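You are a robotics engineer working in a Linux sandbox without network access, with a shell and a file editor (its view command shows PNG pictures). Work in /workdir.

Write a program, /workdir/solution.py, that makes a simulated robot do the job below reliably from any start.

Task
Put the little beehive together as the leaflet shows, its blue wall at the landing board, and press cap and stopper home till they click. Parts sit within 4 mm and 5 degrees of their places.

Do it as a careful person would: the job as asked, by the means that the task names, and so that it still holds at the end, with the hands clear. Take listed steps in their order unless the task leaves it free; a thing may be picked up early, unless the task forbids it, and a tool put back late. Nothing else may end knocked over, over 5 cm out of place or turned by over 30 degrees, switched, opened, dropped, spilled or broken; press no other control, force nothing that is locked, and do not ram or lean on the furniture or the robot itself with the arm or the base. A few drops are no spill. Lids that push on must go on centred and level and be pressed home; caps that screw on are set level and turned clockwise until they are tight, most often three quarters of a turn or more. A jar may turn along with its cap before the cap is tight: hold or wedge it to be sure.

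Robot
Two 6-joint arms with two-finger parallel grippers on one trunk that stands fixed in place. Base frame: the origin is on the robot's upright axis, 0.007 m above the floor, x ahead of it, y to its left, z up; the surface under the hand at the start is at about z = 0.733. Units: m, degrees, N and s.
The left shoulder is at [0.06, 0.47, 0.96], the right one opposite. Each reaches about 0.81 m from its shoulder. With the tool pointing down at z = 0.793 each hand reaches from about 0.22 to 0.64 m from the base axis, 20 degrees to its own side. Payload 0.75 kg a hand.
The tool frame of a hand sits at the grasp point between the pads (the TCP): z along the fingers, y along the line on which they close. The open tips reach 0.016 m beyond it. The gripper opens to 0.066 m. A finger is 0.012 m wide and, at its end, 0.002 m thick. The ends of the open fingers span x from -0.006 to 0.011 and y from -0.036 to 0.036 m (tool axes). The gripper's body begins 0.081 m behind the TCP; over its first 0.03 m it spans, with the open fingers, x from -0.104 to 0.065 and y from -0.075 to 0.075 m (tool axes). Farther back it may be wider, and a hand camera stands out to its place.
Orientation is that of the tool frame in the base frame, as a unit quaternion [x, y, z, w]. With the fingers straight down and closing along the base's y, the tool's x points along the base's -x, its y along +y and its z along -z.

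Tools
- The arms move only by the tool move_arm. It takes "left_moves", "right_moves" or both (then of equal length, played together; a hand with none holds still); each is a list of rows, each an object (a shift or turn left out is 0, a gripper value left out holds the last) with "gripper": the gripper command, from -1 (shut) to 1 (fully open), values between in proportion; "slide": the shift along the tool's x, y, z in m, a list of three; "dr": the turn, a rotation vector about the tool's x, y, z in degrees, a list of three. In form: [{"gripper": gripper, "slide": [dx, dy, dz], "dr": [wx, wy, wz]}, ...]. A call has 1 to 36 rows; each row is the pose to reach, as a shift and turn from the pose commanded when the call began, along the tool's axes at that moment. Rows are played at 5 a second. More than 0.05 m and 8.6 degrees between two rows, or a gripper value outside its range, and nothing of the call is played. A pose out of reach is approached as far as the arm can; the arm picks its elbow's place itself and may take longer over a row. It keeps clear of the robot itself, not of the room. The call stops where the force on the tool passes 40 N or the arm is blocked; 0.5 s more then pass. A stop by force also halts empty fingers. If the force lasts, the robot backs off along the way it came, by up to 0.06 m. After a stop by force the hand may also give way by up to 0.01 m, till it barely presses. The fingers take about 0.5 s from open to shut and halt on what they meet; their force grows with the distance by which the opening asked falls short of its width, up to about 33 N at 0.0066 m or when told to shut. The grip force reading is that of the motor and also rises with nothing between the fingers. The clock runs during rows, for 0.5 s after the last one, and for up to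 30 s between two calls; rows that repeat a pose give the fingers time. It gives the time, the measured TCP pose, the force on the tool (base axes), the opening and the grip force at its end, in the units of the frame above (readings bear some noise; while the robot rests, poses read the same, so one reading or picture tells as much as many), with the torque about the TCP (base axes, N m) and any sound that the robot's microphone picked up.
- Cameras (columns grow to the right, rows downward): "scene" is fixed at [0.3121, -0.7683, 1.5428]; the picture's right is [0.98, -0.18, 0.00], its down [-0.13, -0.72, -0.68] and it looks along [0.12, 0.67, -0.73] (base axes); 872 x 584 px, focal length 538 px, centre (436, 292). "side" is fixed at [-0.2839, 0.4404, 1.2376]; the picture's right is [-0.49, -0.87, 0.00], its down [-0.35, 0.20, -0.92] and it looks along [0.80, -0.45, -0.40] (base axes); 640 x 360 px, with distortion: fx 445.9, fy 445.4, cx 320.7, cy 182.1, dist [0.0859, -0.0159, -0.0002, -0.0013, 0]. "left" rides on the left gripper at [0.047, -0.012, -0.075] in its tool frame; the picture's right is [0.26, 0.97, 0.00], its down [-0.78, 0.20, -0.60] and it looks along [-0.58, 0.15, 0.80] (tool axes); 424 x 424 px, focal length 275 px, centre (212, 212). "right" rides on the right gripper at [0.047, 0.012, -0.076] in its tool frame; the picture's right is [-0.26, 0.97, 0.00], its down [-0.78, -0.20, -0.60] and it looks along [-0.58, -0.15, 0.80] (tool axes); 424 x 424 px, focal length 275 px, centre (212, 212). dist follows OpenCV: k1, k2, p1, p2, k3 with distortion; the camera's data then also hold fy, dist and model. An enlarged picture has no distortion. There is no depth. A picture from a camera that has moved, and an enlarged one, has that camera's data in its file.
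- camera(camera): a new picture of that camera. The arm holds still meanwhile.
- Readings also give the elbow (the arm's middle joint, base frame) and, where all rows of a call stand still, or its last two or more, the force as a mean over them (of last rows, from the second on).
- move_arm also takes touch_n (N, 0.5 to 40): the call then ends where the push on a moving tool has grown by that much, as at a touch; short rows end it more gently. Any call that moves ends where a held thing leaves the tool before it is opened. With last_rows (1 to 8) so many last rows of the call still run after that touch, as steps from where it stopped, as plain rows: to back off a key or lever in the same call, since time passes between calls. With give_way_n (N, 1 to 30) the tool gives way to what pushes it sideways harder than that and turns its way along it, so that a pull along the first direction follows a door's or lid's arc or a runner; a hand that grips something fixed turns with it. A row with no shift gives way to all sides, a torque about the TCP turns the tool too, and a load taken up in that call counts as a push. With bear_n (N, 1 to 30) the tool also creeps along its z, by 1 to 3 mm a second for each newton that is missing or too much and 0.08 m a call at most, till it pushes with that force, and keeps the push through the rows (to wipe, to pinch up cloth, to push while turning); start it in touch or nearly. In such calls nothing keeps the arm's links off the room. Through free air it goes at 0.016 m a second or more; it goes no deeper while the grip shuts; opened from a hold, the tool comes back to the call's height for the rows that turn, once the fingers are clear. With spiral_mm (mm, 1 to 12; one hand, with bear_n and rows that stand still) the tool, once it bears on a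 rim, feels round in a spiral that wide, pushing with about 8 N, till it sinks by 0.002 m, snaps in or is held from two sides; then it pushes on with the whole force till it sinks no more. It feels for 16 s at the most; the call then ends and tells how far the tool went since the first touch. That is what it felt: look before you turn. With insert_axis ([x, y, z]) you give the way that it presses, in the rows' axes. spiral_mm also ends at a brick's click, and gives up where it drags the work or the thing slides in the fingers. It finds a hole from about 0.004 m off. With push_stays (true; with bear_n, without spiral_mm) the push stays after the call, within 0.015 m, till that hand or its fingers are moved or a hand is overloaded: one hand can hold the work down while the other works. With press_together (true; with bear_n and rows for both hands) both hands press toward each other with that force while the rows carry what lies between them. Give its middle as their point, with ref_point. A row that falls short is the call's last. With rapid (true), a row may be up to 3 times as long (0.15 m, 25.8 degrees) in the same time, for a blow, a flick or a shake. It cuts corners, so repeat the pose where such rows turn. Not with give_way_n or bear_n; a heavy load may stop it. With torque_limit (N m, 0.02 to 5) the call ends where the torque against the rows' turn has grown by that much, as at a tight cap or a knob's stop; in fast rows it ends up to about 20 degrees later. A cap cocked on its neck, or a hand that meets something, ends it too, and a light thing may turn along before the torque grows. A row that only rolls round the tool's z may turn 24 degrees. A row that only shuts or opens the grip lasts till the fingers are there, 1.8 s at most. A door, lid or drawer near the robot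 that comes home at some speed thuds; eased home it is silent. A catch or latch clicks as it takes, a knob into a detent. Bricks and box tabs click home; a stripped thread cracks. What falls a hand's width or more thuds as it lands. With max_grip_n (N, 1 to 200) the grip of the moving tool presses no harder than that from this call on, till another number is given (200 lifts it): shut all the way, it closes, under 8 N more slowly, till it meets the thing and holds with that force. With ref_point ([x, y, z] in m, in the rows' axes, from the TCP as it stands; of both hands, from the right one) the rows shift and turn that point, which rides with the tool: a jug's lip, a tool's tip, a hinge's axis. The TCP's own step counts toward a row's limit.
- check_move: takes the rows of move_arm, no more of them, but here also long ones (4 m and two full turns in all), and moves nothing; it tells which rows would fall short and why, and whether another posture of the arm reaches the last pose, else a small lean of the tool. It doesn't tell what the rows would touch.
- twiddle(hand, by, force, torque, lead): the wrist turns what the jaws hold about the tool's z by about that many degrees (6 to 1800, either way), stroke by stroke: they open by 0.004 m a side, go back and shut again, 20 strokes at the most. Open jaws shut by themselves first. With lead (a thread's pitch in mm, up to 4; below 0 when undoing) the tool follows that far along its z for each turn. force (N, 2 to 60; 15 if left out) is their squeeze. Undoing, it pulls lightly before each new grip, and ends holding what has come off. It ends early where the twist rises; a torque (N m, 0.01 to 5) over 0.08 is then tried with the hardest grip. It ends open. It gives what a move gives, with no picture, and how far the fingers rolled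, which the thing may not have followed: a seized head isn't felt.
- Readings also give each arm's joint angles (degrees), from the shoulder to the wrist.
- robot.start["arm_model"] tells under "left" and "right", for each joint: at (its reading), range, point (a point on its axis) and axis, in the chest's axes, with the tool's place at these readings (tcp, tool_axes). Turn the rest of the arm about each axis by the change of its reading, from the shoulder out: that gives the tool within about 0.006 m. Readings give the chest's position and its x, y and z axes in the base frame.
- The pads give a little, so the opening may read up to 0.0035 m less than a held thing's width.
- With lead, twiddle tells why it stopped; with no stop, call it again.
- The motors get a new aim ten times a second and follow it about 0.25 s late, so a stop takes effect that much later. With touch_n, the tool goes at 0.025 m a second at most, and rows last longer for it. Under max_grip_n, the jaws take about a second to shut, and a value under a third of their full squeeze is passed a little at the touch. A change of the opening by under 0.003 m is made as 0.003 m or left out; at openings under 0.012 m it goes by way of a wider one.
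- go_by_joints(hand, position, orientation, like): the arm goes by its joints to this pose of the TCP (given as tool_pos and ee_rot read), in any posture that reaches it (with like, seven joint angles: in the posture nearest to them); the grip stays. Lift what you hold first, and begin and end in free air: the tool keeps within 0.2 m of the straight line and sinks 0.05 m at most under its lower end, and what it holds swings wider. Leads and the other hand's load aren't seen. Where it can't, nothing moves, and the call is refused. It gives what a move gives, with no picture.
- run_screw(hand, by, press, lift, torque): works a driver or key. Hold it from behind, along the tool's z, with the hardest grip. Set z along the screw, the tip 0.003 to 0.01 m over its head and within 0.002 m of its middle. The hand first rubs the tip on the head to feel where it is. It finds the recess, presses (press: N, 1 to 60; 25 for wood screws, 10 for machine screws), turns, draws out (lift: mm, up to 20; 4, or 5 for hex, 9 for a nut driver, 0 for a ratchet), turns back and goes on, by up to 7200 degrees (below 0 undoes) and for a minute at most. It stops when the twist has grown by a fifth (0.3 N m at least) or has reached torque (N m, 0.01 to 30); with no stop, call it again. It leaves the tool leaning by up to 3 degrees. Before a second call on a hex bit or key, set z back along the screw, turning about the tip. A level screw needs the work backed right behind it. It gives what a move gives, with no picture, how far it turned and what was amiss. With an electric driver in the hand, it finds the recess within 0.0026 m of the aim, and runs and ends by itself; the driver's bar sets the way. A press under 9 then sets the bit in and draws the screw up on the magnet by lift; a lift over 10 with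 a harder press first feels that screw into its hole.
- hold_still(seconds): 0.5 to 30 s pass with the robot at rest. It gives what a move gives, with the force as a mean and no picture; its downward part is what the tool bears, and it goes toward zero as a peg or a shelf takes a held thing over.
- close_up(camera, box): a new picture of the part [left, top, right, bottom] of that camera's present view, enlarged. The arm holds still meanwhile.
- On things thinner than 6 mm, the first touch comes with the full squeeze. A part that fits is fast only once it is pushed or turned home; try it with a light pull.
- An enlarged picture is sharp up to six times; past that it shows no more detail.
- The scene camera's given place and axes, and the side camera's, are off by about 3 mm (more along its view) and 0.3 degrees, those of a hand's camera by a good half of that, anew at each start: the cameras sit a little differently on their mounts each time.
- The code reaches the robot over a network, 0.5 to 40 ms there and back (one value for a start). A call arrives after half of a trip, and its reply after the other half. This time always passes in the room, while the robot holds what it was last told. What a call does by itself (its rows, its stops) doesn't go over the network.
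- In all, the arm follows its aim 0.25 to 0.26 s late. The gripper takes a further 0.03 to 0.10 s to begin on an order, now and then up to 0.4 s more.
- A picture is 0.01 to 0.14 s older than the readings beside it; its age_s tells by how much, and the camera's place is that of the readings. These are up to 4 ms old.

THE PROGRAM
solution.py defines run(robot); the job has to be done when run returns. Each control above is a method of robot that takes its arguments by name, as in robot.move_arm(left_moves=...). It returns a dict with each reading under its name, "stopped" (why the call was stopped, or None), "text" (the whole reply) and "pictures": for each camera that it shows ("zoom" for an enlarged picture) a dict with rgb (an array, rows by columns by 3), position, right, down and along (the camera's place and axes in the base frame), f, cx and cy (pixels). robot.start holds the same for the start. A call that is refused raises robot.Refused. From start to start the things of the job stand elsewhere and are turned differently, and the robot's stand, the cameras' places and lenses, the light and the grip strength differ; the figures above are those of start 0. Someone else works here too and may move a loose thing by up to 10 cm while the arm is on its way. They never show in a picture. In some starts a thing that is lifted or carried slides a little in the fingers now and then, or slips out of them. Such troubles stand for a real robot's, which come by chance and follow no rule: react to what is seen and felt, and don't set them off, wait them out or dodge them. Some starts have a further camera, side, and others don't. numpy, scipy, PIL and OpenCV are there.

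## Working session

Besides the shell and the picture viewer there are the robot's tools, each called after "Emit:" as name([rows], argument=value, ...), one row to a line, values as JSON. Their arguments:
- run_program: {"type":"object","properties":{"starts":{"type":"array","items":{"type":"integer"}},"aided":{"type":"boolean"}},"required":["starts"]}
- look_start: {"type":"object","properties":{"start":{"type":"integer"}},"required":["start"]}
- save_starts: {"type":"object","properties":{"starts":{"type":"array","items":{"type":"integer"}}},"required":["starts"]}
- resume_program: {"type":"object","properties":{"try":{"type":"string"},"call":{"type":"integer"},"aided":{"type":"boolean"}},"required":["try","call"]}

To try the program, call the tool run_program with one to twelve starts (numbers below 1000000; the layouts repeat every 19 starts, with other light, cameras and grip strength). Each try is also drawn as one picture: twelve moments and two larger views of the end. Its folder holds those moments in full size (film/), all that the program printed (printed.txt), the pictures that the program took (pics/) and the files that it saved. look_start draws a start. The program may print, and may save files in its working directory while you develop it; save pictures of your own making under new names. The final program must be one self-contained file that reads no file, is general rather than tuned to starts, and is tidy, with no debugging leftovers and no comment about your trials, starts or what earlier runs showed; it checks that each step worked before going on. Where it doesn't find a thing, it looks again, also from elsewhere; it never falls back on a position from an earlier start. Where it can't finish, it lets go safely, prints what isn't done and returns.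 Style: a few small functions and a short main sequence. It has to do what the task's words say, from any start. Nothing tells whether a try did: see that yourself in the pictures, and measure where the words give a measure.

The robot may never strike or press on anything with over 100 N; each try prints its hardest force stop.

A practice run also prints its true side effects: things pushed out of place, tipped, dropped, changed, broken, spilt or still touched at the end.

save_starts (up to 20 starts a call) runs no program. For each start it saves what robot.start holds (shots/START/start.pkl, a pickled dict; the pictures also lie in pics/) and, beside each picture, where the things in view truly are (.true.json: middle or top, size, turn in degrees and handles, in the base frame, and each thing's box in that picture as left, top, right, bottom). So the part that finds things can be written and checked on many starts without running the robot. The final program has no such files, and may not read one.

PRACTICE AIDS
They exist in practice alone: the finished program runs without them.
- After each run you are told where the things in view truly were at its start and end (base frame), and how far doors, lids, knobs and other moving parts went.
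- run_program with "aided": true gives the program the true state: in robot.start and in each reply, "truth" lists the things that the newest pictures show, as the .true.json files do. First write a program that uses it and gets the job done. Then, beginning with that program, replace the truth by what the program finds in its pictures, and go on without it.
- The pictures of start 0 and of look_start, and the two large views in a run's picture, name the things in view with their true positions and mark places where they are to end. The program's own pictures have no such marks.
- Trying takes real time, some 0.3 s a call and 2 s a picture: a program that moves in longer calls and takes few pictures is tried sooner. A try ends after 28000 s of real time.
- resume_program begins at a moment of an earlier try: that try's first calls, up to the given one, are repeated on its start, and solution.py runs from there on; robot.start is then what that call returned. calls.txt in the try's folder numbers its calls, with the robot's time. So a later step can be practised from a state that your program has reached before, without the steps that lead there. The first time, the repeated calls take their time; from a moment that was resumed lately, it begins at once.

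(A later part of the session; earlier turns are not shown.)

```bash
cd /workdir && cat src/a_*.py src/b_*.py
```

```text
"""Assembles the little beehive with two arms.

Every part is known as a few convex solids. Their edges are fitted to the pictures, which tells
where the parts and the hands truly are; grasps and ways are planned on the same solids.
"""
import copy
import functools
import itertools
import operator

import cv2
import numpy as np
from scipy.spatial import ConvexHull
from scipy.spatial.transform import Rotation

MM = 0.001
DEG = np.pi / 180
UP = np.array([0.0, 0.0, 1.0])
first, inv = operator.itemgetter(0), np.linalg.inv


class Trouble(Exception):
    """A step did not work out."""


# ---------------------------------------------------------------- poses

def pose(position=(0, 0, 0), rotation=None):
    T = np.eye(4)
    T[:3, 3] = position
    if rotation is not None:
        T[:3, :3] = rotation
    return T


def shift(x=0.0, y=0.0, z=0.0):
    """A translation given in millimetres."""
    return pose(np.array([x, y, z], float) * MM)


def turn(axis, degrees):
    i, j = {"x": (1, 2), "y": (2, 0), "z": (0, 1)}[axis]
    T = np.eye(4)
    T[i, i] = T[j, j] = np.cos(degrees * DEG)
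    T[j, i] = np.sin(degrees * DEG)
    T[i, j] = -T[j, i]
    return T


def apply(T, points):
    return np.asarray(points) @ T[:3, :3].T + T[:3, 3]


def rotvec(R):
    return Rotation.from_matrix(R).as_rotvec()


def motion(twist, pivot):
    """The rigid motion that turns about the pivot by twist[3:] and shifts by twist[:3]."""
    R = cv2.Rodrigues(np.asarray(twist[3:], float))[0]
    return pose(pivot + twist[:3] - R @ pivot, R)


def offset(A, B):
    """Shift and rotation vector, in base axes, that lead from pose A to pose B."""
    return np.r_[B[:3, 3] - A[:3, 3], rotvec(B[:3, :3] @ A[:3, :3].T)]


def nudged(T, twist):
    return motion(np.asarray(twist, float), T[:3, 3]) @ T


def apart(A, B):
    """Distance in millimetres and angle in degrees between two poses."""
    d = offset(A, B)
    return np.linalg.norm(d[:3]) / MM, np.linalg.norm(d[3:]) / DEG


def line(A, B, mm, degrees):
    """Poses on the straight way from A to B, no farther apart than given."""
    n = int(max(np.divide(apart(A, B), (mm, degrees)))) + 1
    return [nudged(A, offset(A, B) * k / n) for k in range(1, n + 1)]


def unit(v):
    return v / (np.linalg.norm(v, axis=-1, keepdims=True) + 1e-12)


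def heading(T):
    return np.arctan2(T[1, 0], T[0, 0]) / DEG


def grid(x, y, z):
    return list(itertools.product(*map(np.atleast_1d, (x, y, z))))


def around(points, reach):
    """The corners of a box that holds the points with so many millimetres to spare."""
    points = np.atleast_2d(points)
    return np.array(grid(*zip(points.min(0) - reach * MM, points.max(0) + reach * MM)))


# ---------------------------------------------------------------- solids

class Solid:
    """A convex solid of one colour, from corners in millimetres."""

    def __init__(self, corners, paint):
        hull = ConvexHull(np.unique(np.round(np.array(corners, float), 9), axis=0) * MM)
        self.corners, self.paint = hull.points[hull.vertices], paint
        self.planes = hull.equations[np.unique(hull.equations.round(5) + 0.0, axis=0, return_index=True)[1]]

    def edge_points(self, step=1.5 * MM):
        """Rows of point, tangent, the two face normals and the length of edge it stands for."""
        on = np.abs(self.corners @ self.planes[:, :3].T + self.planes[:, 3]) < 1e-6
        rows = []
        for i, j in zip(*np.nonzero(np.triu(on.astype(int) @ on.T, 1) == 2)):
            a, b = self.corners[i], self.corners[j]
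            length = np.linalg.norm(b - a)
            n = max(1, int(length / step))
            rest = np.r_[unit(b - a), self.planes[on[i] & on[j], :3].ravel(), length / n]
            rows.append(np.c_[a + np.outer((np.arange(n) + 0.5) / n, b - a), np.tile(rest, (n, 1))])
        return np.vstack(rows)


def box(x, y, z, paint, bevel=0.0):
    """A box; a single number is a half width, and the bevel takes off its top edges."""
    x, y, z = [(-v, v) if np.isscalar(v) else sorted(v) for v in (x, y, z)]
    b = np.broadcast_to(bevel, 4)
    top = itertools.product((x[0] + b[0], x[1] - b[1]), (y[0] + b[2], y[1] - b[3]), z[1:])
    return Solid([*itertools.product(x, y, (z[0], z[1] - b.max())), *top], paint)


def disc(radius, z, paint, x=0.0, bevel=0.0, taper=0.0):
    """A cylinder; the bevel takes off its upper edge and the taper its lower one."""
    rings = [(radius - taper, z[0]), (radius, z[0] + taper), (radius, z[1] - bevel), (radius - bevel, z[1])]
    return Solid([(x + r * np.cos(a), r * np.sin(a), h) for r, h in rings
                  for a in np.arange(24) * 15 * DEG], paint)


class Shape:
    """A rigid set of solids."""

    def __init__(self, solids):
        self.solids = solids
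        self.corners = np.vstack([s.corners for s in solids])
        self.low, self.high = self.corners.min(0), self.corners.max(0)
        self.middle, self.radius = (self.low + self.high) / 2, np.linalg.norm(self.high - self.low) / 2
        self.edges = np.vstack([s.edge_points() for s in solids])
        self.rank = np.arange(len(self.edges)) * 0.618034 % 1
        self.blocks = [((s.corners.max(0) + s.corners.min(0)) / 2, np.ptp(s.corners, axis=0) / 2) for s in solids]
        points = np.vstack([self.corners, self.edges[:, :3]])
        points = points[np.argsort(-np.linalg.norm((points - self.middle) / (self.high - self.low), axis=1))]
        points = points[np.unique(np.floor((points - self.middle) / (14 * MM)), axis=0, return_index=True)[1]]
        self.balls = np.c_[points, np.zeros(len(points))]


class Body:
    """A shape at a pose in the base frame; its base is the body or the arm that bears it."""

    def __init__(self, name, shape, T, base=None):
        self.name, self.shape, self.T, self.base = name, shape, T, base
        self.home, self.misses = None, []  # where it was before it was first handled, and the grasps that have failed on it

    @property
    def middle(self):
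        return apply(self.T, self.shape.middle)

    @property
    def corners(self):
        return apply(self.T, self.shape.corners)


def move(group, T):
    """Gives the first body this pose, and takes the others along."""
    M = T @ inv(group[0].T)
    for body in group:
        body.T = M @ body.T
# ---------------------------------------------------------------- the parts (millimetres)

COLOURS = {  # brightness against the mat, log(red / green), log(blue / green), and their spreads
    "mat": (0.0, -0.10, -0.27, 0.5, 0.06, 0.08), "oak": (-0.1, 0.35, -0.50, 0.4, 0.08, 0.17),
    "pine": (0.3, 0.23, -0.40, 0.4, 0.07, 0.13), "blue": (-0.1, -0.22, 0.05, 0.4, 0.14, 0.11),
    "white": (0.4, 0.07, -0.13, 0.4, 0.07, 0.10), "brown": (-0.6, 0.31, -0.30, 0.35, 0.11, 0.12),
    "yellow": (0.0, 0.23, -1.15, 0.6, 0.14, 0.42), "green": (-0.1, -0.42, -0.42, 0.4, 0.18, 0.16),
    "red": (-0.3, 0.95, -0.18, 0.5, 0.40, 0.15), "pink": (0.1, 0.58, 0.11, 0.5, 0.20, 0.10),
    "zinc": (0.3, 0.03, -0.04, 0.45, 0.08, 0.12), "black": (-1.0, 0.06, -0.06, 0.5, 0.10, 0.16),
    "mesh": (-0.1, 0.08, -0.12, 0.8, 0.08, 0.10), "hole": (-0.9, 0.05, -0.35, 0.6, 0.16, 0.25),
    "robot": (-0.7, 0.07, -0.10, 0.5, 0.08, 0.10),
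}
PAINTS, HUES = list(COLOURS), np.float32(list(COLOURS.values()))
SIGNS = list(itertools.product((-1, 1), (-1, 1)))


def floor_shape():
    solids = [box(115, 77, (16, 30), "oak"), box(50, (-104, -77), (22, 30), "oak")]
    solids += [box((80 * s, 110 * s), 77, (0, 16), "oak") for s in (-1, 1)]
    post = (((92.9, 115), (54.9, 77)), ((87, 115), (68.2, 77)), ((106.2, 115), (49, 77)), ((87, 95.8), (49, 57.8)))
    solids += [box(np.multiply(x, sx), np.multiply(y, sy), (30, 135), "oak", 1.5) for sx, sy in SIGNS for x, y in post]
    return Shape(solids)


def long_wall_shape(paint, rail_top):
    """The notched ledge is on the +y side, the rails for a slide on the -y side."""
    solids = [box(92.5, 5, (0, 105), paint), box(86, (5, 13), (78.3, 86.8), "pine")]
    solids += [box((max(x - 7.5, -86), min(x + 7.5, 86)), (5, 13), (86.8, 93.6), "pine", 2)
               for x in 35 * (np.arange(6) - 2.5)]
    for s in (-1, 1):
        solids += [box((22.4 * s, 28.4 * s), (-13, -5), (20, rail_top), "zinc"),
                   box((17 * s, 28.4 * s), (-13, -9), (20, rail_top), "zinc")]
    return Shape(solids)


def frame_shape():
    bars = [box(7.9, (40 * s, 46 * s), (0, 76.4), "pine") for s in (-1, 1)]
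    return Shape([box(9.5, 56.5, (76.4, 85), "pine"), box(7.9, 46, (0, 6), "pine"), box(1.5, 40, (6, 76.4), "yellow"), *bars])


def feeder_shape():
    solids = [box(12, 46, (0, 3), "black")]
    for s in (-1, 1):
        solids += [box((9.5 * s, 12 * s), 46, (0, 85), "black"), box(12, (43 * s, 46 * s), (0, 85), "black"),
                   box(9.4, (46 * s, 56.5 * s), (76.4, 85), "black")]
    return Shape(solids)


def wall_rack_shape():
    """Only the nearest pocket is hollow, for a finger to go in."""
    wood = ((105.2, (-82.4, 65)), (105.2, (-103.4, -94)), ((55.3, 105.2), (-94, -82.4)), ((-105.2, -55.3), (-94, -82.4)))
    pockets = ((55.3, (-52.1, -40.5)), (93.3, 5.8), (29.2, (-13.8, 0)), (93.3, (44.3, 55.9)), (29.2, (36.3, 50)))
    return Shape([*(box(x, y, (0, 20), "brown") for x, y in wood), *(box(x, y, (19, 20.02), "hole") for x, y in pockets)])


def slide_shape(paint, *openings):
    return Shape([box(22, (-3, 0), (0, 80), paint), box(7.5, (-17.6, -3), (64, 79.7), paint),
                  *(box(x, (-3.02, 0.02), z, look) for x, z, look in openings)])


SHAPES = {
    "floor": floor_shape(),
    "blue wall": long_wall_shape("blue", 48),
    "white wall": long_wall_shape("white", 55),
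    "end wall": Shape([box(54.5, 5, (0, 105), "pine", 1.5)]),
    "yellow slide": slide_shape("yellow", *((12, (z, z + 4), "hole") for z in (4, 10, 16))),
    "green slide": slide_shape("green", (15, (11, 47), "mesh")),
    "feeder": feeder_shape(),
    "slab": Shape([box(7.6, 39, (0, 76), "white", 2)]),
    "frame": frame_shape(),
    "crown board": Shape([box(95, 48, (0, 4.7), "pine"), box(86, 57, (0, 4.7), "pine"),
                          box((13.2, 26.6), 25.7, (4.7, 22.7), "brown", 1),
                          disc(7, (4, 4.72), "mat", -17.5), disc(9.1, (4, 4.72), "mat", 70)]),
    "cage": Shape([disc(6.4, (0, 51.5), "yellow", taper=1.3), disc(13.1, (51.5, 62.3), "yellow"), disc(5.9, (62.3, 70), "yellow")]),
    "stopper": Shape([disc(8.8, (0, 4.7), "red", taper=1.1), disc(12.5, (4.7, 17.2), "red", bevel=1)]),
    "cap": Shape([disc(10.6, (0, 14), "pink", bevel=1)]),
    "roof": Shape([box(126, 88, (44.5, 47.5), "zinc"), box(123.3, 85.4, (0, 44.5), "blue"),
                   box(39.5, 7.6, (47.5, 67.3), "brown", 1)]),
    "wall rack": wall_rack_shape(),
    "holder": Shape([box(100, 24.5, (0, 25.5), "brown"), box((62.5, 77.5), 7.5, (20, 25.52), "hole"),
                     *(box((x - 23, x + 23), 2.3, (20, 25.52), "hole") for x in (-68, 2))]),
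    "frame rack": Shape([box((-244.3, 18), 58, (0, 20), "brown")]),
}
STANDS = ("floor", "wall rack", "frame rack", "holder")
HIVE = Shape([box(115, 82, (0, 135), "oak")])
STOCK = {
    "wall rack": [("white wall", shift(0, 50.1, 6)), ("blue wall", shift(0, 0, 6)),
                  ("end wall", shift(0, -46.3, 6)), ("end wall", shift(0, -88.2, 6))],
    "frame rack": [("slab", shift(0, 0, 6)), *(("frame", shift(-93.1 - 44.1 * k, 0, 6)) for k in range(4))],
}
SLOTS = {  # where else parts may be stowed
    "frame rack": [("feeder", shift(-46, 0, 6))],
    "holder": [*(("cage", shift(x, 0, 6)) for x in (-70, 70)),
               *((name, shift(x, 0, 6) @ turn("z", yaw) @ shift(y=1.5))
                 for name in ("yellow slide", "green slide") for x in (-68, 0, 68) for yaw in (0, 180))],
}
LONG_WALL_PINCHES = [("y", 10, grid((-70, -35, 0, 35, 70), 0, 95) + grid((-78, 78), 0, (20, 60)))]
SLIDE_PINCHES = [("x", 15, grid(0, (-9, -12.5), 72)), ("x", 44, grid(0, -5.5, (45, 68)) + grid(0, -2.5, 74) + grid(0, -1.5, (12, 40))),
                 ("y", 3, grid((-15, 15), -1.5, (27, 54))), ("z", 15.7, grid(0, -9, 72))]
PINCHES = {  # the axis along which the fingers close, the width between them and the points between their tips
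    "floor": [(axis, 28, grid((-101, 101), (-63, 63), 118)) for axis in "xy"],
    "wall rack": [("y", 9.4, grid((-40, 0, 40), -98.7, 11))],
    "blue wall": LONG_WALL_PINCHES, "white wall": LONG_WALL_PINCHES,
    "end wall": [("y", 10, grid((-40, -20, 0, 20, 40), 0, 90) + grid((-42, 42), 0, (24, 55)))],
    "yellow slide": SLIDE_PINCHES, "green slide": SLIDE_PINCHES,
    "feeder": [("x", 24, grid(0, (-34, -17, 0, 17, 34), 78) + grid(0, (-34, 34), (14, 45)))],
    "slab": [("x", 15.2, grid(0, (-27, -13, 0, 13, 27), 67.5) + grid(0, (-27, 27), (12, 38)))],
    "frame": [("x", 19, grid(0, (-40, -20, 0, 20, 40), 77)), ("x", 15.8, grid(0, (-39, 39), (12, 45)))],
    "crown board": [("x", 13.4, grid(19.9, (-15, 0, 15), 12)), ("z", 4.7, grid((-60, -10), (-44, 44), 2.35))],
    "cage": [("round", 26.2, grid(0, 0, 57)), ("round", 12.8, grid(0, 0, 25))],
    "stopper": [("round", 25, grid(0, 0, 11))],
    "cap": [("round", 21.2, grid(0, 0, 7))],
    "roof": [("y", 15.2, grid((-28, -14, 0, 14, 28), 0, 55))],
}
HEFT = {"floor": 0, "blue wall": 1.2, "white wall": 1.2, "end wall": 0.7, "feeder": 0.7, "slab": 1.0, "frame": 0.5,
        "crown board": 0.7, "roof": 3.0}  # newtons; the other parts weigh next to nothing
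```

```bash
cd /workdir && cat src/c_*.py src/d_*.py src/e_*.py
```

```text
# ---------------------------------------------------------------- pictures

def tones(rgb):
    """Brightness and two hue coordinates, on a logarithmic scale."""
    r, g, b = np.moveaxis(np.log(np.asarray(rgb, np.float32) + 10), -1, 0)
    return np.stack([(r + g + b) / 3, r - g, b - g], -1)


class View:
    """A picture, with the pose of its camera and the robot's limbs as they were at the time."""

    def __init__(self, picture, T=None, limbs=()):
        self.rgb, self.f = np.asarray(picture["rgb"]), picture["f"]
        axes = np.array([picture[k] for k in ("right", "down", "along")]).T
        self.T = pose(picture["position"], Rotation.from_matrix(axes).as_matrix()) if T is None else T
        self.centre = np.array([picture["cx"], picture["cy"]]) - 0.5
        self.size = np.array(self.rgb.shape[1::-1])
        self.tones = tones(cv2.GaussianBlur(self.rgb.astype(np.float32), (0, 0), 0.8))
        self.riders = [(limb.shape, inv(self.T) @ limb.T) for limb in limbs]

    @property
    def limbs(self):
        return [Body("limb", shape, self.T @ T) for shape, T in self.riders]

    def project(self, points):
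        p = (points - self.T[:3, 3]) @ self.T[:3, :3]
        return self.centre + self.f * p[..., :2] / np.maximum(p[..., 2:], 1e-4), p[..., 2]

    def rays(self, pixels):
        """Directions in the base frame, one metre long along the camera's axis."""
        p = (pixels - self.centre) / self.f
        return p @ self.T[:3, :2].T + self.T[:3, 2]

    def shows(self, pixels, border=0):
        return ((pixels >= border) & (pixels <= self.size - 1 - border)).all(-1)

    def sample(self, pixels):
        return cv2.remap(self.tones, pixels.astype(np.float32), None, cv2.INTER_LINEAR, borderMode=cv2.BORDER_REPLICATE)

    def paints(self, pixels):
        """For a grid of pixels, how well each paint fits compared with the best one, from 0 to 1."""
        thinned = self.tones[::6, ::6]
        weight = likeness(thinned, 0) ** 2 + 1e-3
        tone = self.sample(pixels) - [np.average(thinned[..., 0], weights=weight), 0, 0]
        miss = (((tone[..., None, :] - HUES[:, :3]) / HUES[:, 3:]) ** 2).sum(-1)
        return np.exp(-0.5 * (miss - np.minimum(miss.min(-1, keepdims=True), 6))).astype(np.float32)


def trace(view, pixels, bodies):
    """What each pixel should show: depth, index of the body, paint and surface normal."""
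    n = len(pixels)
    depth, owner, paint, normal = np.full(n, 9.0), np.full(n, -1), np.zeros(n, int), np.zeros((n, 3))
    rays = view.rays(pixels)
    lines = unit(rays)
    for index, body in enumerate([*bodies, *view.limbs]):
        away = body.middle - view.T[:3, 3]
        near = np.nonzero(away @ away - (lines @ away) ** 2 < body.shape.radius ** 2)[0]
        if not len(near):
            continue
        eye, local = apply(inv(body.T), view.T[:3, 3]), (rays[near] @ body.T[:3, :3]).T
        for solid in body.shape.solids:
            slope = solid.planes[:, :3] @ local + 1e-12
            t = -(solid.planes[:, :3] @ eye + solid.planes[:, 3])[:, None] / slope
            entries = np.where(slope < 0, t, -9.0)
            entry = entries.max(0)
            hit = (entry < np.where(slope > 0, t, 9.0).min(0)) & (entry > 0.01) & (entry < depth[near])
            if hit.any():
                at = near[hit]
                depth[at], owner[at], paint[at] = entry[hit], index, PAINTS.index(solid.paint)
                normal[at] = solid.planes[entries[:, hit].argmax(0), :3] @ body.T[:3, :3].T
    return depth, owner, paint, normal


def facing_edges(view, body, spacing):
    """Points and tangents on the body's creases and outlines, about so many pixels apart."""
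    e = body.shape.edges
    sight = unit(apply(inv(body.T), view.T[:3, 3]) - e[:, :3])
    a, b = (sight * e[:, 6:9]).sum(1), (sight * e[:, 9:12]).sum(1)
    crease = (np.minimum(a, b) > 0.1) & ((e[:, 6:9] * e[:, 9:12]).sum(1) < 0.8)
    points = apply(body.T, e[:, :3])
    pixels, depth = view.project(points)
    length = e[:, 12] * view.f / np.maximum(depth, 0.02) * np.linalg.norm(np.cross(sight, e[:, 3:6]), axis=1)
    keep = (crease | (a * b < 0)) & (depth > 0.02) & view.shows(pixels, 4) & (body.shape.rank < length / spacing)
    return points[keep], e[keep, 3:6] @ body.T[:3, :3].T


def visible_edges(view, bodies, others, spacing):
    """Edge points that nothing hides: point, pixel, normal, body index and the paint on both sides."""
    found = [facing_edges(view, body, spacing) for body in bodies]
    points, tangents = np.vstack([f[0] for f in found]), np.vstack([f[1] for f in found])
    index = np.repeat(np.arange(len(bodies)), [len(f[0]) for f in found])
    pixels, depth = view.project(points)
    across = unit(view.project(points + 1e-4 * tangents)[0] - pixels) @ np.array([[0, 1], [-1, 0]])
    beside = np.vstack([pixels + k * across for k in (-0.1, 0.1, -2.5, 2.5)])
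    far, owner, paint, normal = [a.reshape(4, len(points), *a.shape[1:])
                                 for a in trace(view, beside, [*bodies, *others])]
    seen = (far[:2].max(0) > depth - 0.7 * MM) & (owner[:2] == index).any(0)
    differ = ((paint[2] != paint[3]) | ((normal[2] * normal[3]).sum(1) < 0.9)
              | (np.abs(far[0] - far[1]) > 8 * MM))
    keep = seen & differ & (paint != PAINTS.index("robot")).all(0) & (owner[2:] == index).any(0)
    return points[keep], pixels[keep], across[keep], index[keep], paint[2:, keep], (owner[2:] == index)[:, keep]


def likeness(tone, paint):
    """How well colours agree with a paint, from 0 to 1."""
    return np.exp(-0.5 * (((tone[..., 1:] - HUES[paint, 1:3]) / HUES[paint, 4:]) ** 2).sum(-1))


def edge_peaks(view, pixels, across, paint, own, reach, count=5):
    """The likeliest edges along each normal, as offsets in pixels and weights."""
    steps = np.arange(-reach - 3, reach + 4)
    line = pixels[:, None] + steps[:, None] * across[:, None]
    along = across[:, None, ::-1] * [1, -1]
    profile = sum(view.sample(line + k * along) for k in (-3, -1.5, 0, 1.5, 3)) / 5
    slope = np.linalg.norm((profile[:, 2:] - profile[:, :-2]) * np.float32([1, 1.5, 1]), axis=2)
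    before, here, after = slope[:, 1:-3], slope[:, 2:-2], slope[:, 3:-1]
    weight = here ** 2 / (here ** 2 + 0.05 ** 2) * (0.6 + 0.4 * here / (here + 0.2))
    weight *= (here >= before) & (here > after)
    for side, tone in enumerate((profile[:, :-6], profile[:, 6:])):
        least = np.where(own[side], 0.05, 0.4)[:, None]
        weight *= least + (1 - least) * np.sqrt(likeness(tone, paint[side][:, None]))
    place = steps[3:-3] + np.clip(0.5 * (after - before) / (np.abs(2 * here - before - after) + 1e-6), -0.5, 0.5)
    best = np.argsort(-weight, axis=1)[:, :count]
    return np.take_along_axis(place, best, 1), np.take_along_axis(weight, best, 1)


# ---------------------------------------------------------------- fitting solids to pictures

def spread(mm, degrees, frame=None):
    """Independent shifts and turns along the axes of a frame, as the columns of a matrix."""
    sizes = np.r_[np.broadcast_to(mm, 3) * MM, np.broadcast_to(degrees, 3) * DEG]
    return (np.kron(np.eye(2), np.eye(3) if frame is None else frame[:3, :3]) * sizes)[:, sizes > 0]


class Play:
    """How far a group of bodies and views may together lie from where they are thought to be."""

    def __init__(self, members, basis, pivot=None):
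        self.members, self.basis = members, basis
        self.pivot = members[0].T[:3, 3].copy() if pivot is None else pivot
        self.amount, self.doubt = np.zeros(basis.shape[1]), basis @ basis.T

    def set(self, amount):
        M = motion(self.basis @ amount, self.pivot) @ inv(motion(self.basis @ self.amount, self.pivot))
        self.amount = amount
        for member in self.members:
            member.T = M @ member.T


def edge_evidence(view, bodies, plays, others, limit, spacing):
    """For each visible edge point: how the plays move it, the edges found near it and its blur."""
    points, pixels, across, index, paint, own = visible_edges(view, bodies, others, spacing)
    scale = view.f / view.project(points)[1]
    lean = ((pixels - view.centre) * across).sum(1) / view.f
    gain = (across @ view.T[:3, :2].T - np.outer(lean, view.T[:3, 2])) * scale[:, None]
    columns = []
    for play in plays:
        sign = np.array([b in play.members for b in bodies], float)[index] - (view in play.members)
        columns.append(np.c_[gain, np.cross(points - play.pivot, gain)] @ play.basis * sign[:, None])
    J = np.hstack(columns)
    if not len(J):
        return J, np.zeros((0, 5)), np.zeros((0, 5)), scale, scale, index
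    reach = int(np.clip(2.5 * np.percentile(np.linalg.norm(J, axis=1), 85), 4, limit))
    place, weight = edge_peaks(view, pixels, across, paint, own, reach)
    return J, place, weight, np.hypot(0.6, 0.25 * MM * scale), np.full(len(J), reach), index


def best_amounts(J, place, weight, blur, reach, current, draws):
    """Searches the plays' amounts that lay the edge points on found edges."""
    n, trust = J.shape[1], min(0.3, 60 / len(J))
    J, place, weight = J.astype(np.float32), place.astype(np.float32), weight.astype(np.float32)

    def pull(steps, width):
        miss = ((steps.astype(np.float32) @ J.T)[:, None] - place.T) / width.astype(np.float32)
        return weight.T * np.exp(-0.5 * np.minimum(miss * miss, 40))

    def merit(steps, width):
        return trust * np.log(0.1 + pull(steps, width).max(1)).sum(1) - 0.5 * ((current + steps) ** 2).sum(1)

    steps = np.zeros((1, n))
    if draws:
        size = min(1.0, np.median(reach / (np.linalg.norm(J, axis=1) + 1e-6)) / 2)
        trials = np.random.default_rng(0).normal(size=(draws, n)) * size
        steps = np.vstack([steps, trials[np.argsort(-merit(trials, np.maximum(blur, reach / 7)))[:draws // 16]]])
    for part in (5, 7, 10, 14, 20, 30, 60, 60):
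        width = np.maximum(blur, reach / part)
        share = pull(steps, width)
        share /= (share.sum(1, keepdims=True) + 0.1) * np.float32(width ** 2 / trust)
        stiffness = (J.T * share.sum(1)[:, None]) @ J + np.eye(n)
        steps = np.linalg.solve(stiffness, ((share * place.T).sum(1) @ J - current)[..., None])[..., 0]
    k = np.argmax(merit(steps, 1.5 * blur))
    return current + steps[k], inv(stiffness[k]), pull(steps[k:k + 1], 1.5 * blur)[0].max(0)


def fit(views, bodies, plays, others=(), limits=(36, 12, 5), spacing=7):
    """Moves the plays till the bodies' edges lie on those in the views.

    Gives, for each body, the share of its edge points that the pictures bear out, and their number.
    """
    support = {body: (0.0, 0) for body in bodies}
    for limit in limits:
        found = [edge_evidence(view, bodies, plays, others, limit, spacing) for view in views]
        *evidence, index = [np.concatenate(column) for column in zip(*found)]
        if len(index) < 8:
            break
        current = np.concatenate([play.amount for play in plays])
        amounts, doubt, borne = best_amounts(*evidence, current, 6 * limit if limit > 8 else 0)
        for play in plays:
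            n = len(play.amount)
            play.set(amounts[:n])
            play.doubt = play.basis @ doubt[:n, :n] @ play.basis.T
            amounts, doubt = amounts[n:], doubt[n:, n:]
        support = {b: (borne[index == k].sum() / max((index == k).sum(), 1), (index == k).sum())
                   for k, b in enumerate(bodies)}
    return support
# ---------------------------------------------------------------- kinematics

UPPER_ARM, FOREARM, HAND_LENGTH, CRANK = 0.3059, 0.3, 0.1998, 11.31 * DEG
LIMITS = np.array([[-175, -104, 11.31, -175, -105, -175], [175, 70, 178, 175, 126, 175]]) * DEG
STIFFNESS = np.array([150, 265, 230, 45, 50, 15])  # N m per radian


def about(axis, angles):
    """A stack of rotations about one axis."""
    i, j = {"y": (2, 0), "z": (0, 1)}[axis]
    R = np.broadcast_to(np.eye(3), np.shape(angles) + (3, 3)).copy()
    R[..., i, i] = R[..., j, j] = np.cos(angles)
    R[..., j, i] = np.sin(angles)
    R[..., i, j] = -R[..., j, i]
    return R


def forward(shoulder, q):
    """Tool poses, elbows and wrists for a stack of joint angles."""
    q = np.moveaxis(np.asarray(q), -1, 0)
    waist = about("z", q[0])
    elbow = shoulder + UPPER_ARM * (waist @ about("y", q[1] + CRANK))[..., 2]
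    forearm = waist @ about("y", q[1] + q[2])
    wrist = elbow + FOREARM * forearm[..., 2]
    T = np.broadcast_to(np.eye(4), q.shape[1:] + (4, 4)).copy()
    T[..., :3, :3] = forearm @ about("z", q[3]) @ about("y", q[4]) @ about("z", q[5])
    T[..., :3, 3] = wrist + HAND_LENGTH * T[..., :3, 2]
    return T, elbow, wrist


def backward(shoulder, T):
    """Joint angles, elbow up, for a stack of tool poses; an elbow at its limit means out of reach."""
    w = T[..., :3, 3] - HAND_LENGTH * T[..., :3, 2] - shoulder
    span = (w * w).sum(-1)
    bend = np.arccos(np.clip((span - UPPER_ARM ** 2 - FOREARM ** 2) / (2 * UPPER_ARM * FOREARM), -1, 1))
    q0 = np.arctan2(w[..., 1], w[..., 0])
    q1 = (np.arctan2(np.hypot(w[..., 0], w[..., 1]), w[..., 2]) - CRANK
          - np.arctan2(FOREARM * np.sin(bend), UPPER_ARM + FOREARM * np.cos(bend)))
    R = np.swapaxes(about("z", q0) @ about("y", q1 + bend + CRANK), -1, -2) @ T[..., :3, :3]
    return np.stack([q0, q1, bend + CRANK, np.arctan2(R[..., 1, 2], R[..., 0, 2]),
                     np.arccos(np.clip(R[..., 2, 2], -1, 1)), np.arctan2(R[..., 2, 1], -R[..., 2, 0])], -1)


def jacobian(shoulder, q):
    T = forward(shoulder, np.vstack([q, q + 1e-5 * np.eye(6)]))[0]
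    return np.array([offset(T[0], moved) for moved in T[1:]]).T / 1e-5


def strain(q):
    """How awkward postures are; infinite for those that the arm cannot or should not take."""
    d = q / DEG
    allowed = (((q > LIMITS[0] + 3 * DEG) & (q < LIMITS[1] - 3 * DEG)).all(-1) & (d[..., 2] > 29)
               & (d[..., 2] < 162) & (d[..., 4] > 15) & (np.abs(d[..., 3]) < 135) & (np.abs(d[..., 0]) < 110))
    cost = ((np.maximum(55 - d[..., 2], 0) / 20) ** 2 + (np.maximum(35 - d[..., 4], 0) / 15) ** 2
            + (np.maximum(d[..., 1] - 60, 0) / 6) ** 2 + (np.maximum(d[..., 4] - 112, 0) / 8) ** 2
            + (np.maximum(np.abs(d[..., 5]) - 155, 0) / 12) ** 2 + (d[..., 3] / 200) ** 2 + (d[..., 5] / 400) ** 2)
    return np.where(allowed, cost, np.inf)


# ---------------------------------------------------------------- the robot's own shape (millimetres)

def finger_tip(sign, half_gap, paint):
    sections = ((16.5, (-1.9, 8.0), (0, 1.3)), (-27.5, (-17.6, 16.8), (4.3, 21.1)))
    return Solid([(x, sign * (half_gap + y), z) for z, xs, ys in sections for x in xs for y in ys], paint)


def finger_root(sign, half_gap):
    sections = ((-27, (-18, 17), (4, 21.5)), (-45, (-24, 28), (5, 25)), (-72, (-20, 22), (5, 25)))
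    return Solid([(x, sign * (half_gap + y), z) for z, xs, ys in sections for x in xs for y in ys], "robot")


OPEN_FINGERS = Shape([part for s in (-1, 1) for part in (finger_tip(s, 33, "black"), finger_root(s, 33))])
FINGERS = {s: Shape([finger_tip(s, 0, "robot"), finger_root(s, 0)]) for s in (-1, 1)}
PALM = Shape([box(18, 76, (-100, -73), "robot"), box((-38, 22), 40, (-225, -100), "robot"),
              box((18, 65), 22, (-95, -70), "robot"), box((-114, -38), 25, (-135, -90), "robot")])
LINK = Shape([box(30, 30, (-30, 330), "robot")])
PINCH = np.array([3.0, 0.0, 15.0])
FINGER_BALLS = np.array([(x, y, z, r) for z, r, y, xs in (
    (15, 1.5, 0.9, (-0.5, 6.5)), (10, 2, 2.4, (-2, 7)), (4, 3, 4.1, (-3.5, 2, 7.5)), (-3, 4, 6, (-5, 1.5, 8)),
    (-11, 6, 8.2, (-6, 1, 8)), (-21, 8, 11, (-8, 8)), (-33, 11, 13.5, (-10, 10)), (-47, 13, 15, (-14, 0, 16)),
    (-64, 14, 15, (-9, 9))) for x in xs])
PALM_BALLS = np.array([(0, y, -87, 24) for y in range(-63, 64, 21)] + [
    (32, 0, -86, 22), (52, -11, -82, 18), (52, 11, -82, 18), (-10, 0, -120, 42), (-8, 0, -160, 48), (0, 0, -200, 52),
    (-55, 0, -118, 24), (-82, -8, -114, 27), (-82, 8, -114, 27), (-97, -8, -108, 26), (-97, 8, -108, 26)])


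def hand_balls(gap):
    """Balls (x, y, z, radius) that cover the hand, in the tool frame, for one finger gap or for each of many."""
    finger = FINGER_BALLS + np.multiply.outer(gap, [[0, 0.5, 0, 0]])
    palm = np.broadcast_to(PALM_BALLS, np.shape(gap) + PALM_BALLS.shape)
    return np.concatenate([finger, finger * [1, -1, 1, 1], palm], -2) * MM


def placed(T, balls):
    """Balls carried to each of a stack of poses."""
    centres = balls[..., :3] @ np.swapaxes(T[..., :3, :3], -1, -2) + T[..., None, :3, 3]
    return np.concatenate([centres, np.broadcast_to(balls[..., 3:], centres.shape[:-1] + (1,))], -1)


def arm_balls(shoulder, q, hand):
    """Balls that cover the whole arm, for a stack of postures."""
    T, elbow, wrist = forward(shoulder, q)
    share = np.linspace(0, 0.85, 6)[:, None]
    links = np.concatenate([elbow[:, None] + share * (end - elbow)[:, None] for end in (wrist, shoulder)], 1)
    return np.concatenate([placed(T, hand), np.concatenate([links, np.full_like(links[..., :1], 0.045)], -1)], 1)


def room(balls, bodies, enough=0.05):
    """For each set of balls, the least distance to the bodies."""
    flat = balls.reshape(-1, 4)
    least = np.full(len(flat), enough)
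    for body in bodies:
        shape = body.shape
        local = (flat[:, :3] - body.T[:3, 3]) @ body.T[:3, :3]
        near = np.nonzero((np.abs(local - shape.middle) - (shape.high - shape.middle)).max(1) < flat[:, 3] + enough)[0]
        local, radius, best = local[near], flat[near, 3], least[near]
        for middle, half in shape.blocks if len(near) else ():
            d = np.abs(local - middle) - half
            best = np.minimum(best, np.linalg.norm(np.maximum(d, 0), axis=1) + np.minimum(d.max(1), 0) - radius)
        least[near] = best
    return least.reshape(balls.shape[:-1]).min(-1)


def room_between(a, b):
    """The least distance between sets of balls."""
    p, q = a[..., :3], b[..., :3]
    square = (p * p).sum(-1)[..., :, None] + (q * q).sum(-1)[..., None, :] - 2 * p @ np.swapaxes(q, -1, -2)
    return (np.sqrt(np.abs(square)) - a[..., :, None, 3] - b[..., None, :, 3]).min((-1, -2))
# ---------------------------------------------------------------- one arm

class Friction:
    """A joint rests anywhere in a band about its command; this keeps track of the bands' middles and half widths."""

    HALF = np.array([0.1, 0.8, 0.3, 0.2, 0.2, 0.2]) * DEG
    DRIFT = np.array([[0.08, 0.3, 0.25, 0.15, 0.2, 0.1], [0.01, 0.12, 0.04, 0.02, 0.02, 0.02]]).T * DEG

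    def __init__(self):
        self.bands = np.c_[np.zeros(6), self.HALF]
        self.covariance = np.eye(2) * np.c_[np.full(6, DEG), self.HALF / 2][:, None] ** 2

    def lag(self, sense):
        """How far the joints trail their commands, when they turn forward (1), back (-1) or are to rest (0)."""
        return self.bands[:, 0] - sense * self.bands[:, 1]

    def learn(self, sense, lag, went):
        self.covariance += np.eye(2) * self.DRIFT[:, None] ** 2 * (0.02 + np.abs(went[:5]).max() / (30 * DEG))
        stuck = sense * went < 0.06 * DEG
        miss = lag - self.lag(sense) - stuck * sense * self.HALF / 8
        for j in np.nonzero(sense)[0]:
            row = np.array([1, -sense[j]])
            gain = self.covariance[j] @ row / (row @ self.covariance[j] @ row + (0.08 * DEG) ** 2)
            self.bands[j] += gain * miss[j]
            self.covariance[j] -= np.outer(gain, row @ self.covariance[j]) * (not stuck[j])
        self.bands[:, 1] = np.clip(self.bands[:, 1], 0, 2.5 * self.HALF)


class Arm:
    """Moves one hand to true poses, allowing for joint friction and for the errors of the readings."""

    LOCAL = np.r_[[0.6 * MM] * 3, [0.2 * DEG] * 3] ** 2
    PRIOR = np.r_[np.array([0.5, 0.8, 0.8, 1.5, 1.5, 1.2, 0.4, 0.4, 0.4, 0.4, 0.7, 0.3, 0.3, 0.3, 0.15, 0.15]) * DEG,
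                  [8 * MM] * 3, [0.6 * MM] * 3] ** 2

    def __init__(self, robot, side):
        start = robot.start
        self.robot, self.side = robot, side
        self.origin = start["chest position"] + np.array(start["arm_model"][side]["point"][1]) @ start["chest axes"]
        self.errors, self.covariance = np.zeros(28), np.diag(np.r_[self.LOCAL, self.PRIOR])
        self.friction = Friction()
        self.held, self.hold = None, None  # the part in the hand, and the tool's pose in that part's frame
        self.clicked = False
        self.note(start)
        self.aim = self.read
        view = View(start["pictures"][side])
        fit([view], [Body("fingers", OPEN_FINGERS, self.read)], [Play([view], spread(2, 0.2))], limits=(18, 9, 4), spacing=3)
        self.view, self.mount = view, inv(self.read) @ view.T

    @property
    def shoulder(self):
        return self.origin + self.errors[22:25]

    @property
    def lens(self):
        self.view.T = self.T @ self.mount
        return self.view

    def note(self, reply):
        self.read = pose(reply[self.side + "_tool_pos"], Rotation.from_quat(reply[self.side + "_ee_rot"]).as_matrix())
        self.q = backward(self.origin, self.read)
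        self.gap = reply[self.side + "_finger_gap"] / MM
        self.force = np.array(reply[self.side + "_wrist_force"])
        self.T, self.moved = nudged(self.read, self.effects(self.q) @ self.errors), True
        if self.held:
            self.held.T = self.T @ inv(self.hold)

    def effects(self, q):
        """How each kind of error moves the tool: a local one, joint zeros and gains, base and tool."""
        T, J = forward(self.shoulder, q)[0], jacobian(self.shoulder, q)
        lean = np.vstack([np.cross(np.eye(3), T[:3, 3] - self.shoulder).T, np.eye(3)])
        tool = np.kron(np.eye(2), T[:3, :3])
        return np.hstack([np.eye(6), J, J * (q - [0, 0.5, 1.2, 0, 1.2, 0]), lean[:, :2], tool[:, 3:5],
                          np.eye(6)[:, :3], tool[:, :3]])

    def play(self, riders):
        """The play of the hand's pose, for the views and bodies that ride on it."""
        self.covariance[:6, :6] += np.diag(self.LOCAL) / 2
        A = self.effects(self.q)
        return Play(riders, np.linalg.cholesky(A @ self.covariance @ A.T), self.T[:3, 3])

    def learn(self, play):
        """Takes in where the pictures have put that play."""
        A, before = self.effects(self.q), play.basis @ play.basis.T
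        gain = self.covariance @ A.T @ inv(before)
        self.errors += gain @ (offset(self.read, nudged(self.T, play.basis @ play.amount)) - A @ self.errors)
        self.covariance -= gain @ (before - play.doubt) @ gain.T
        self.T, self.moved = nudged(self.read, A @ self.errors), False

    def joints_for(self, T):
        """The joint readings at which the hand truly has this pose."""
        q = backward(self.shoulder, T)
        for _ in range(2):
            q = backward(self.origin, nudged(T, -self.effects(q) @ self.errors))
        return q

    def send(self, aims, gap=None):
        """Plays commanded poses and sets the finger gap near their end."""
        for done in range(0, len(aims), 36):
            chunk = np.array(aims[done:done + 36])
            rows = [{"slide": D[:3, 3].tolist(), "dr": (rotvec(D[:3, :3]) / DEG).tolist()} for D in inv(self.aim) @ chunk]
            if gap is not None and done + 36 >= len(aims):
                rows[-3:][0]["gripper"] = float(np.clip(gap / 33 - 1, -1, 1))
            reply = self.robot.move_arm(**{self.side + "_moves": rows})
            self.note(reply)
            self.aim = self.read if reply["stopped"] else chunk[-1]
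            self.clicked |= "snap" in reply["text"] or "click" in reply["text"]
            if reply["stopped"]:
                raise Trouble(reply["stopped"])

    def follow(self, postures, gap=None, free=True):
        """Goes through joint postures, each joint led by the lag that its friction causes."""
        before, mark, sense, aims = self.q, self.q, np.zeros(6), [self.aim]
        for q in postures:
            moves = np.abs(q - mark) > 0.01 * DEG
            sense, mark = np.where(moves, np.sign(q - mark), sense), np.where(moves, q, mark)
            ordered = np.clip(q - self.friction.lag(sense), LIMITS[0] + DEG, LIMITS[1])
            aims += line(aims[-1], forward(self.origin, ordered)[0], 48, 8.3)
        if apart(*aims[-2:])[0] < 2:  # the motors pass over so small a step unless the hand rolls as well
            aims.insert(-1, aims[-1] @ turn("z", -0.55 * (sense[5] or 1)))
        self.send(aims[1:], gap)
        keep = np.exp(-np.abs(self.q - before).max() / (40 * DEG))
        self.errors[:6] *= keep
        self.covariance[:6] *= keep
        self.covariance[:, :6] *= keep
        self.covariance[:6, :6] += np.diag(self.LOCAL) * (1 - keep ** 2)
        if free:
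            self.friction.learn(sense, self.q - ordered, self.q - before)

    def glide(self, T, step=15, gap=None, free=True):
        """Moves in a straight line, by so many millimetres a row."""
        self.follow([self.joints_for(P) for P in line(self.T, T, step, 5)], gap, free)

    def settle(self, T, points, slack, tries=12, free=True):
        """Creeps up on a pose till these points of the tool frame lie within the slack (mm, base axes)."""
        slack, goal = np.broadcast_to(slack, 3) * MM, apply(T, points)
        for attempt in range(tries + 1):
            now = apply(self.T, points)
            miss = (goal - now) / slack
            if np.linalg.norm(miss, axis=1).max() < 1 + 0.08 * attempt or attempt == tries:
                break
            J = jacobian(self.shoulder, self.q)
            rows = np.vstack([(J[:3] + np.cross(J[3:].T, p - self.T[:3, 3]).T) / slack[:, None] for p in now])
            rows = np.vstack([rows / np.sqrt(len(now)), J[3:] / (0.6 * DEG)])
            want = np.r_[miss.ravel() / np.sqrt(len(now)), offset(self.T, T)[3:] / (0.6 * DEG)]
            self.follow([self.q + self.fewest_joints(rows, want)], free=free)
        return np.linalg.norm(miss, axis=1).max()

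    def fewest_joints(self, rows, want):
        """The joint step that best meets rows @ step = want, given that each joint that moves scatters."""
        best, scatter = (np.inf, None), (rows ** 2).sum(0) * (0.05 * DEG) ** 2
        for used in map(np.array, list(itertools.product((False, True), repeat=6))[1:]):
            A, step = rows[:, used], np.zeros(6)
            step[used] = np.linalg.solve(A.T @ A + np.eye(used.sum()) / (6 * DEG) ** 2, A.T @ want)
            cost = ((rows @ step - want) ** 2).sum() + scatter[used].sum()
            best = min(best, (cost, step), key=first)
        return best[1]

    def grip(self, gap):
        self.send([self.aim] * 2, gap)

    def bodies(self):
        """The arm as solids that hide things from the cameras."""
        _, elbow, wrist = forward(self.shoulder, self.q)
        waist = about("z", self.q[0])
        return [*(Body("finger", FINGERS[s], self.T @ shift(y=s * self.gap / 2)) for s in (-1, 1)),
                Body("palm", PALM, self.T),
                Body("forearm", LINK, pose(elbow, waist @ about("y", self.q[1] + self.q[2]))),
                Body("upper arm", LINK, pose(self.shoulder, waist @ about("y", self.q[1] + CRANK)))]

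    def balls(self, postures=None, gap=None):
        """Balls that cover the arm and its load."""
        hand = hand_balls(self.gap if gap is None else gap)
        if self.held:
            hand = np.vstack([hand, placed(inv(self.hold), self.held.shape.balls)])
        return arm_balls(self.shoulder, backward(self.shoulder, self.T[None]) if postures is None else postures, hand)
```

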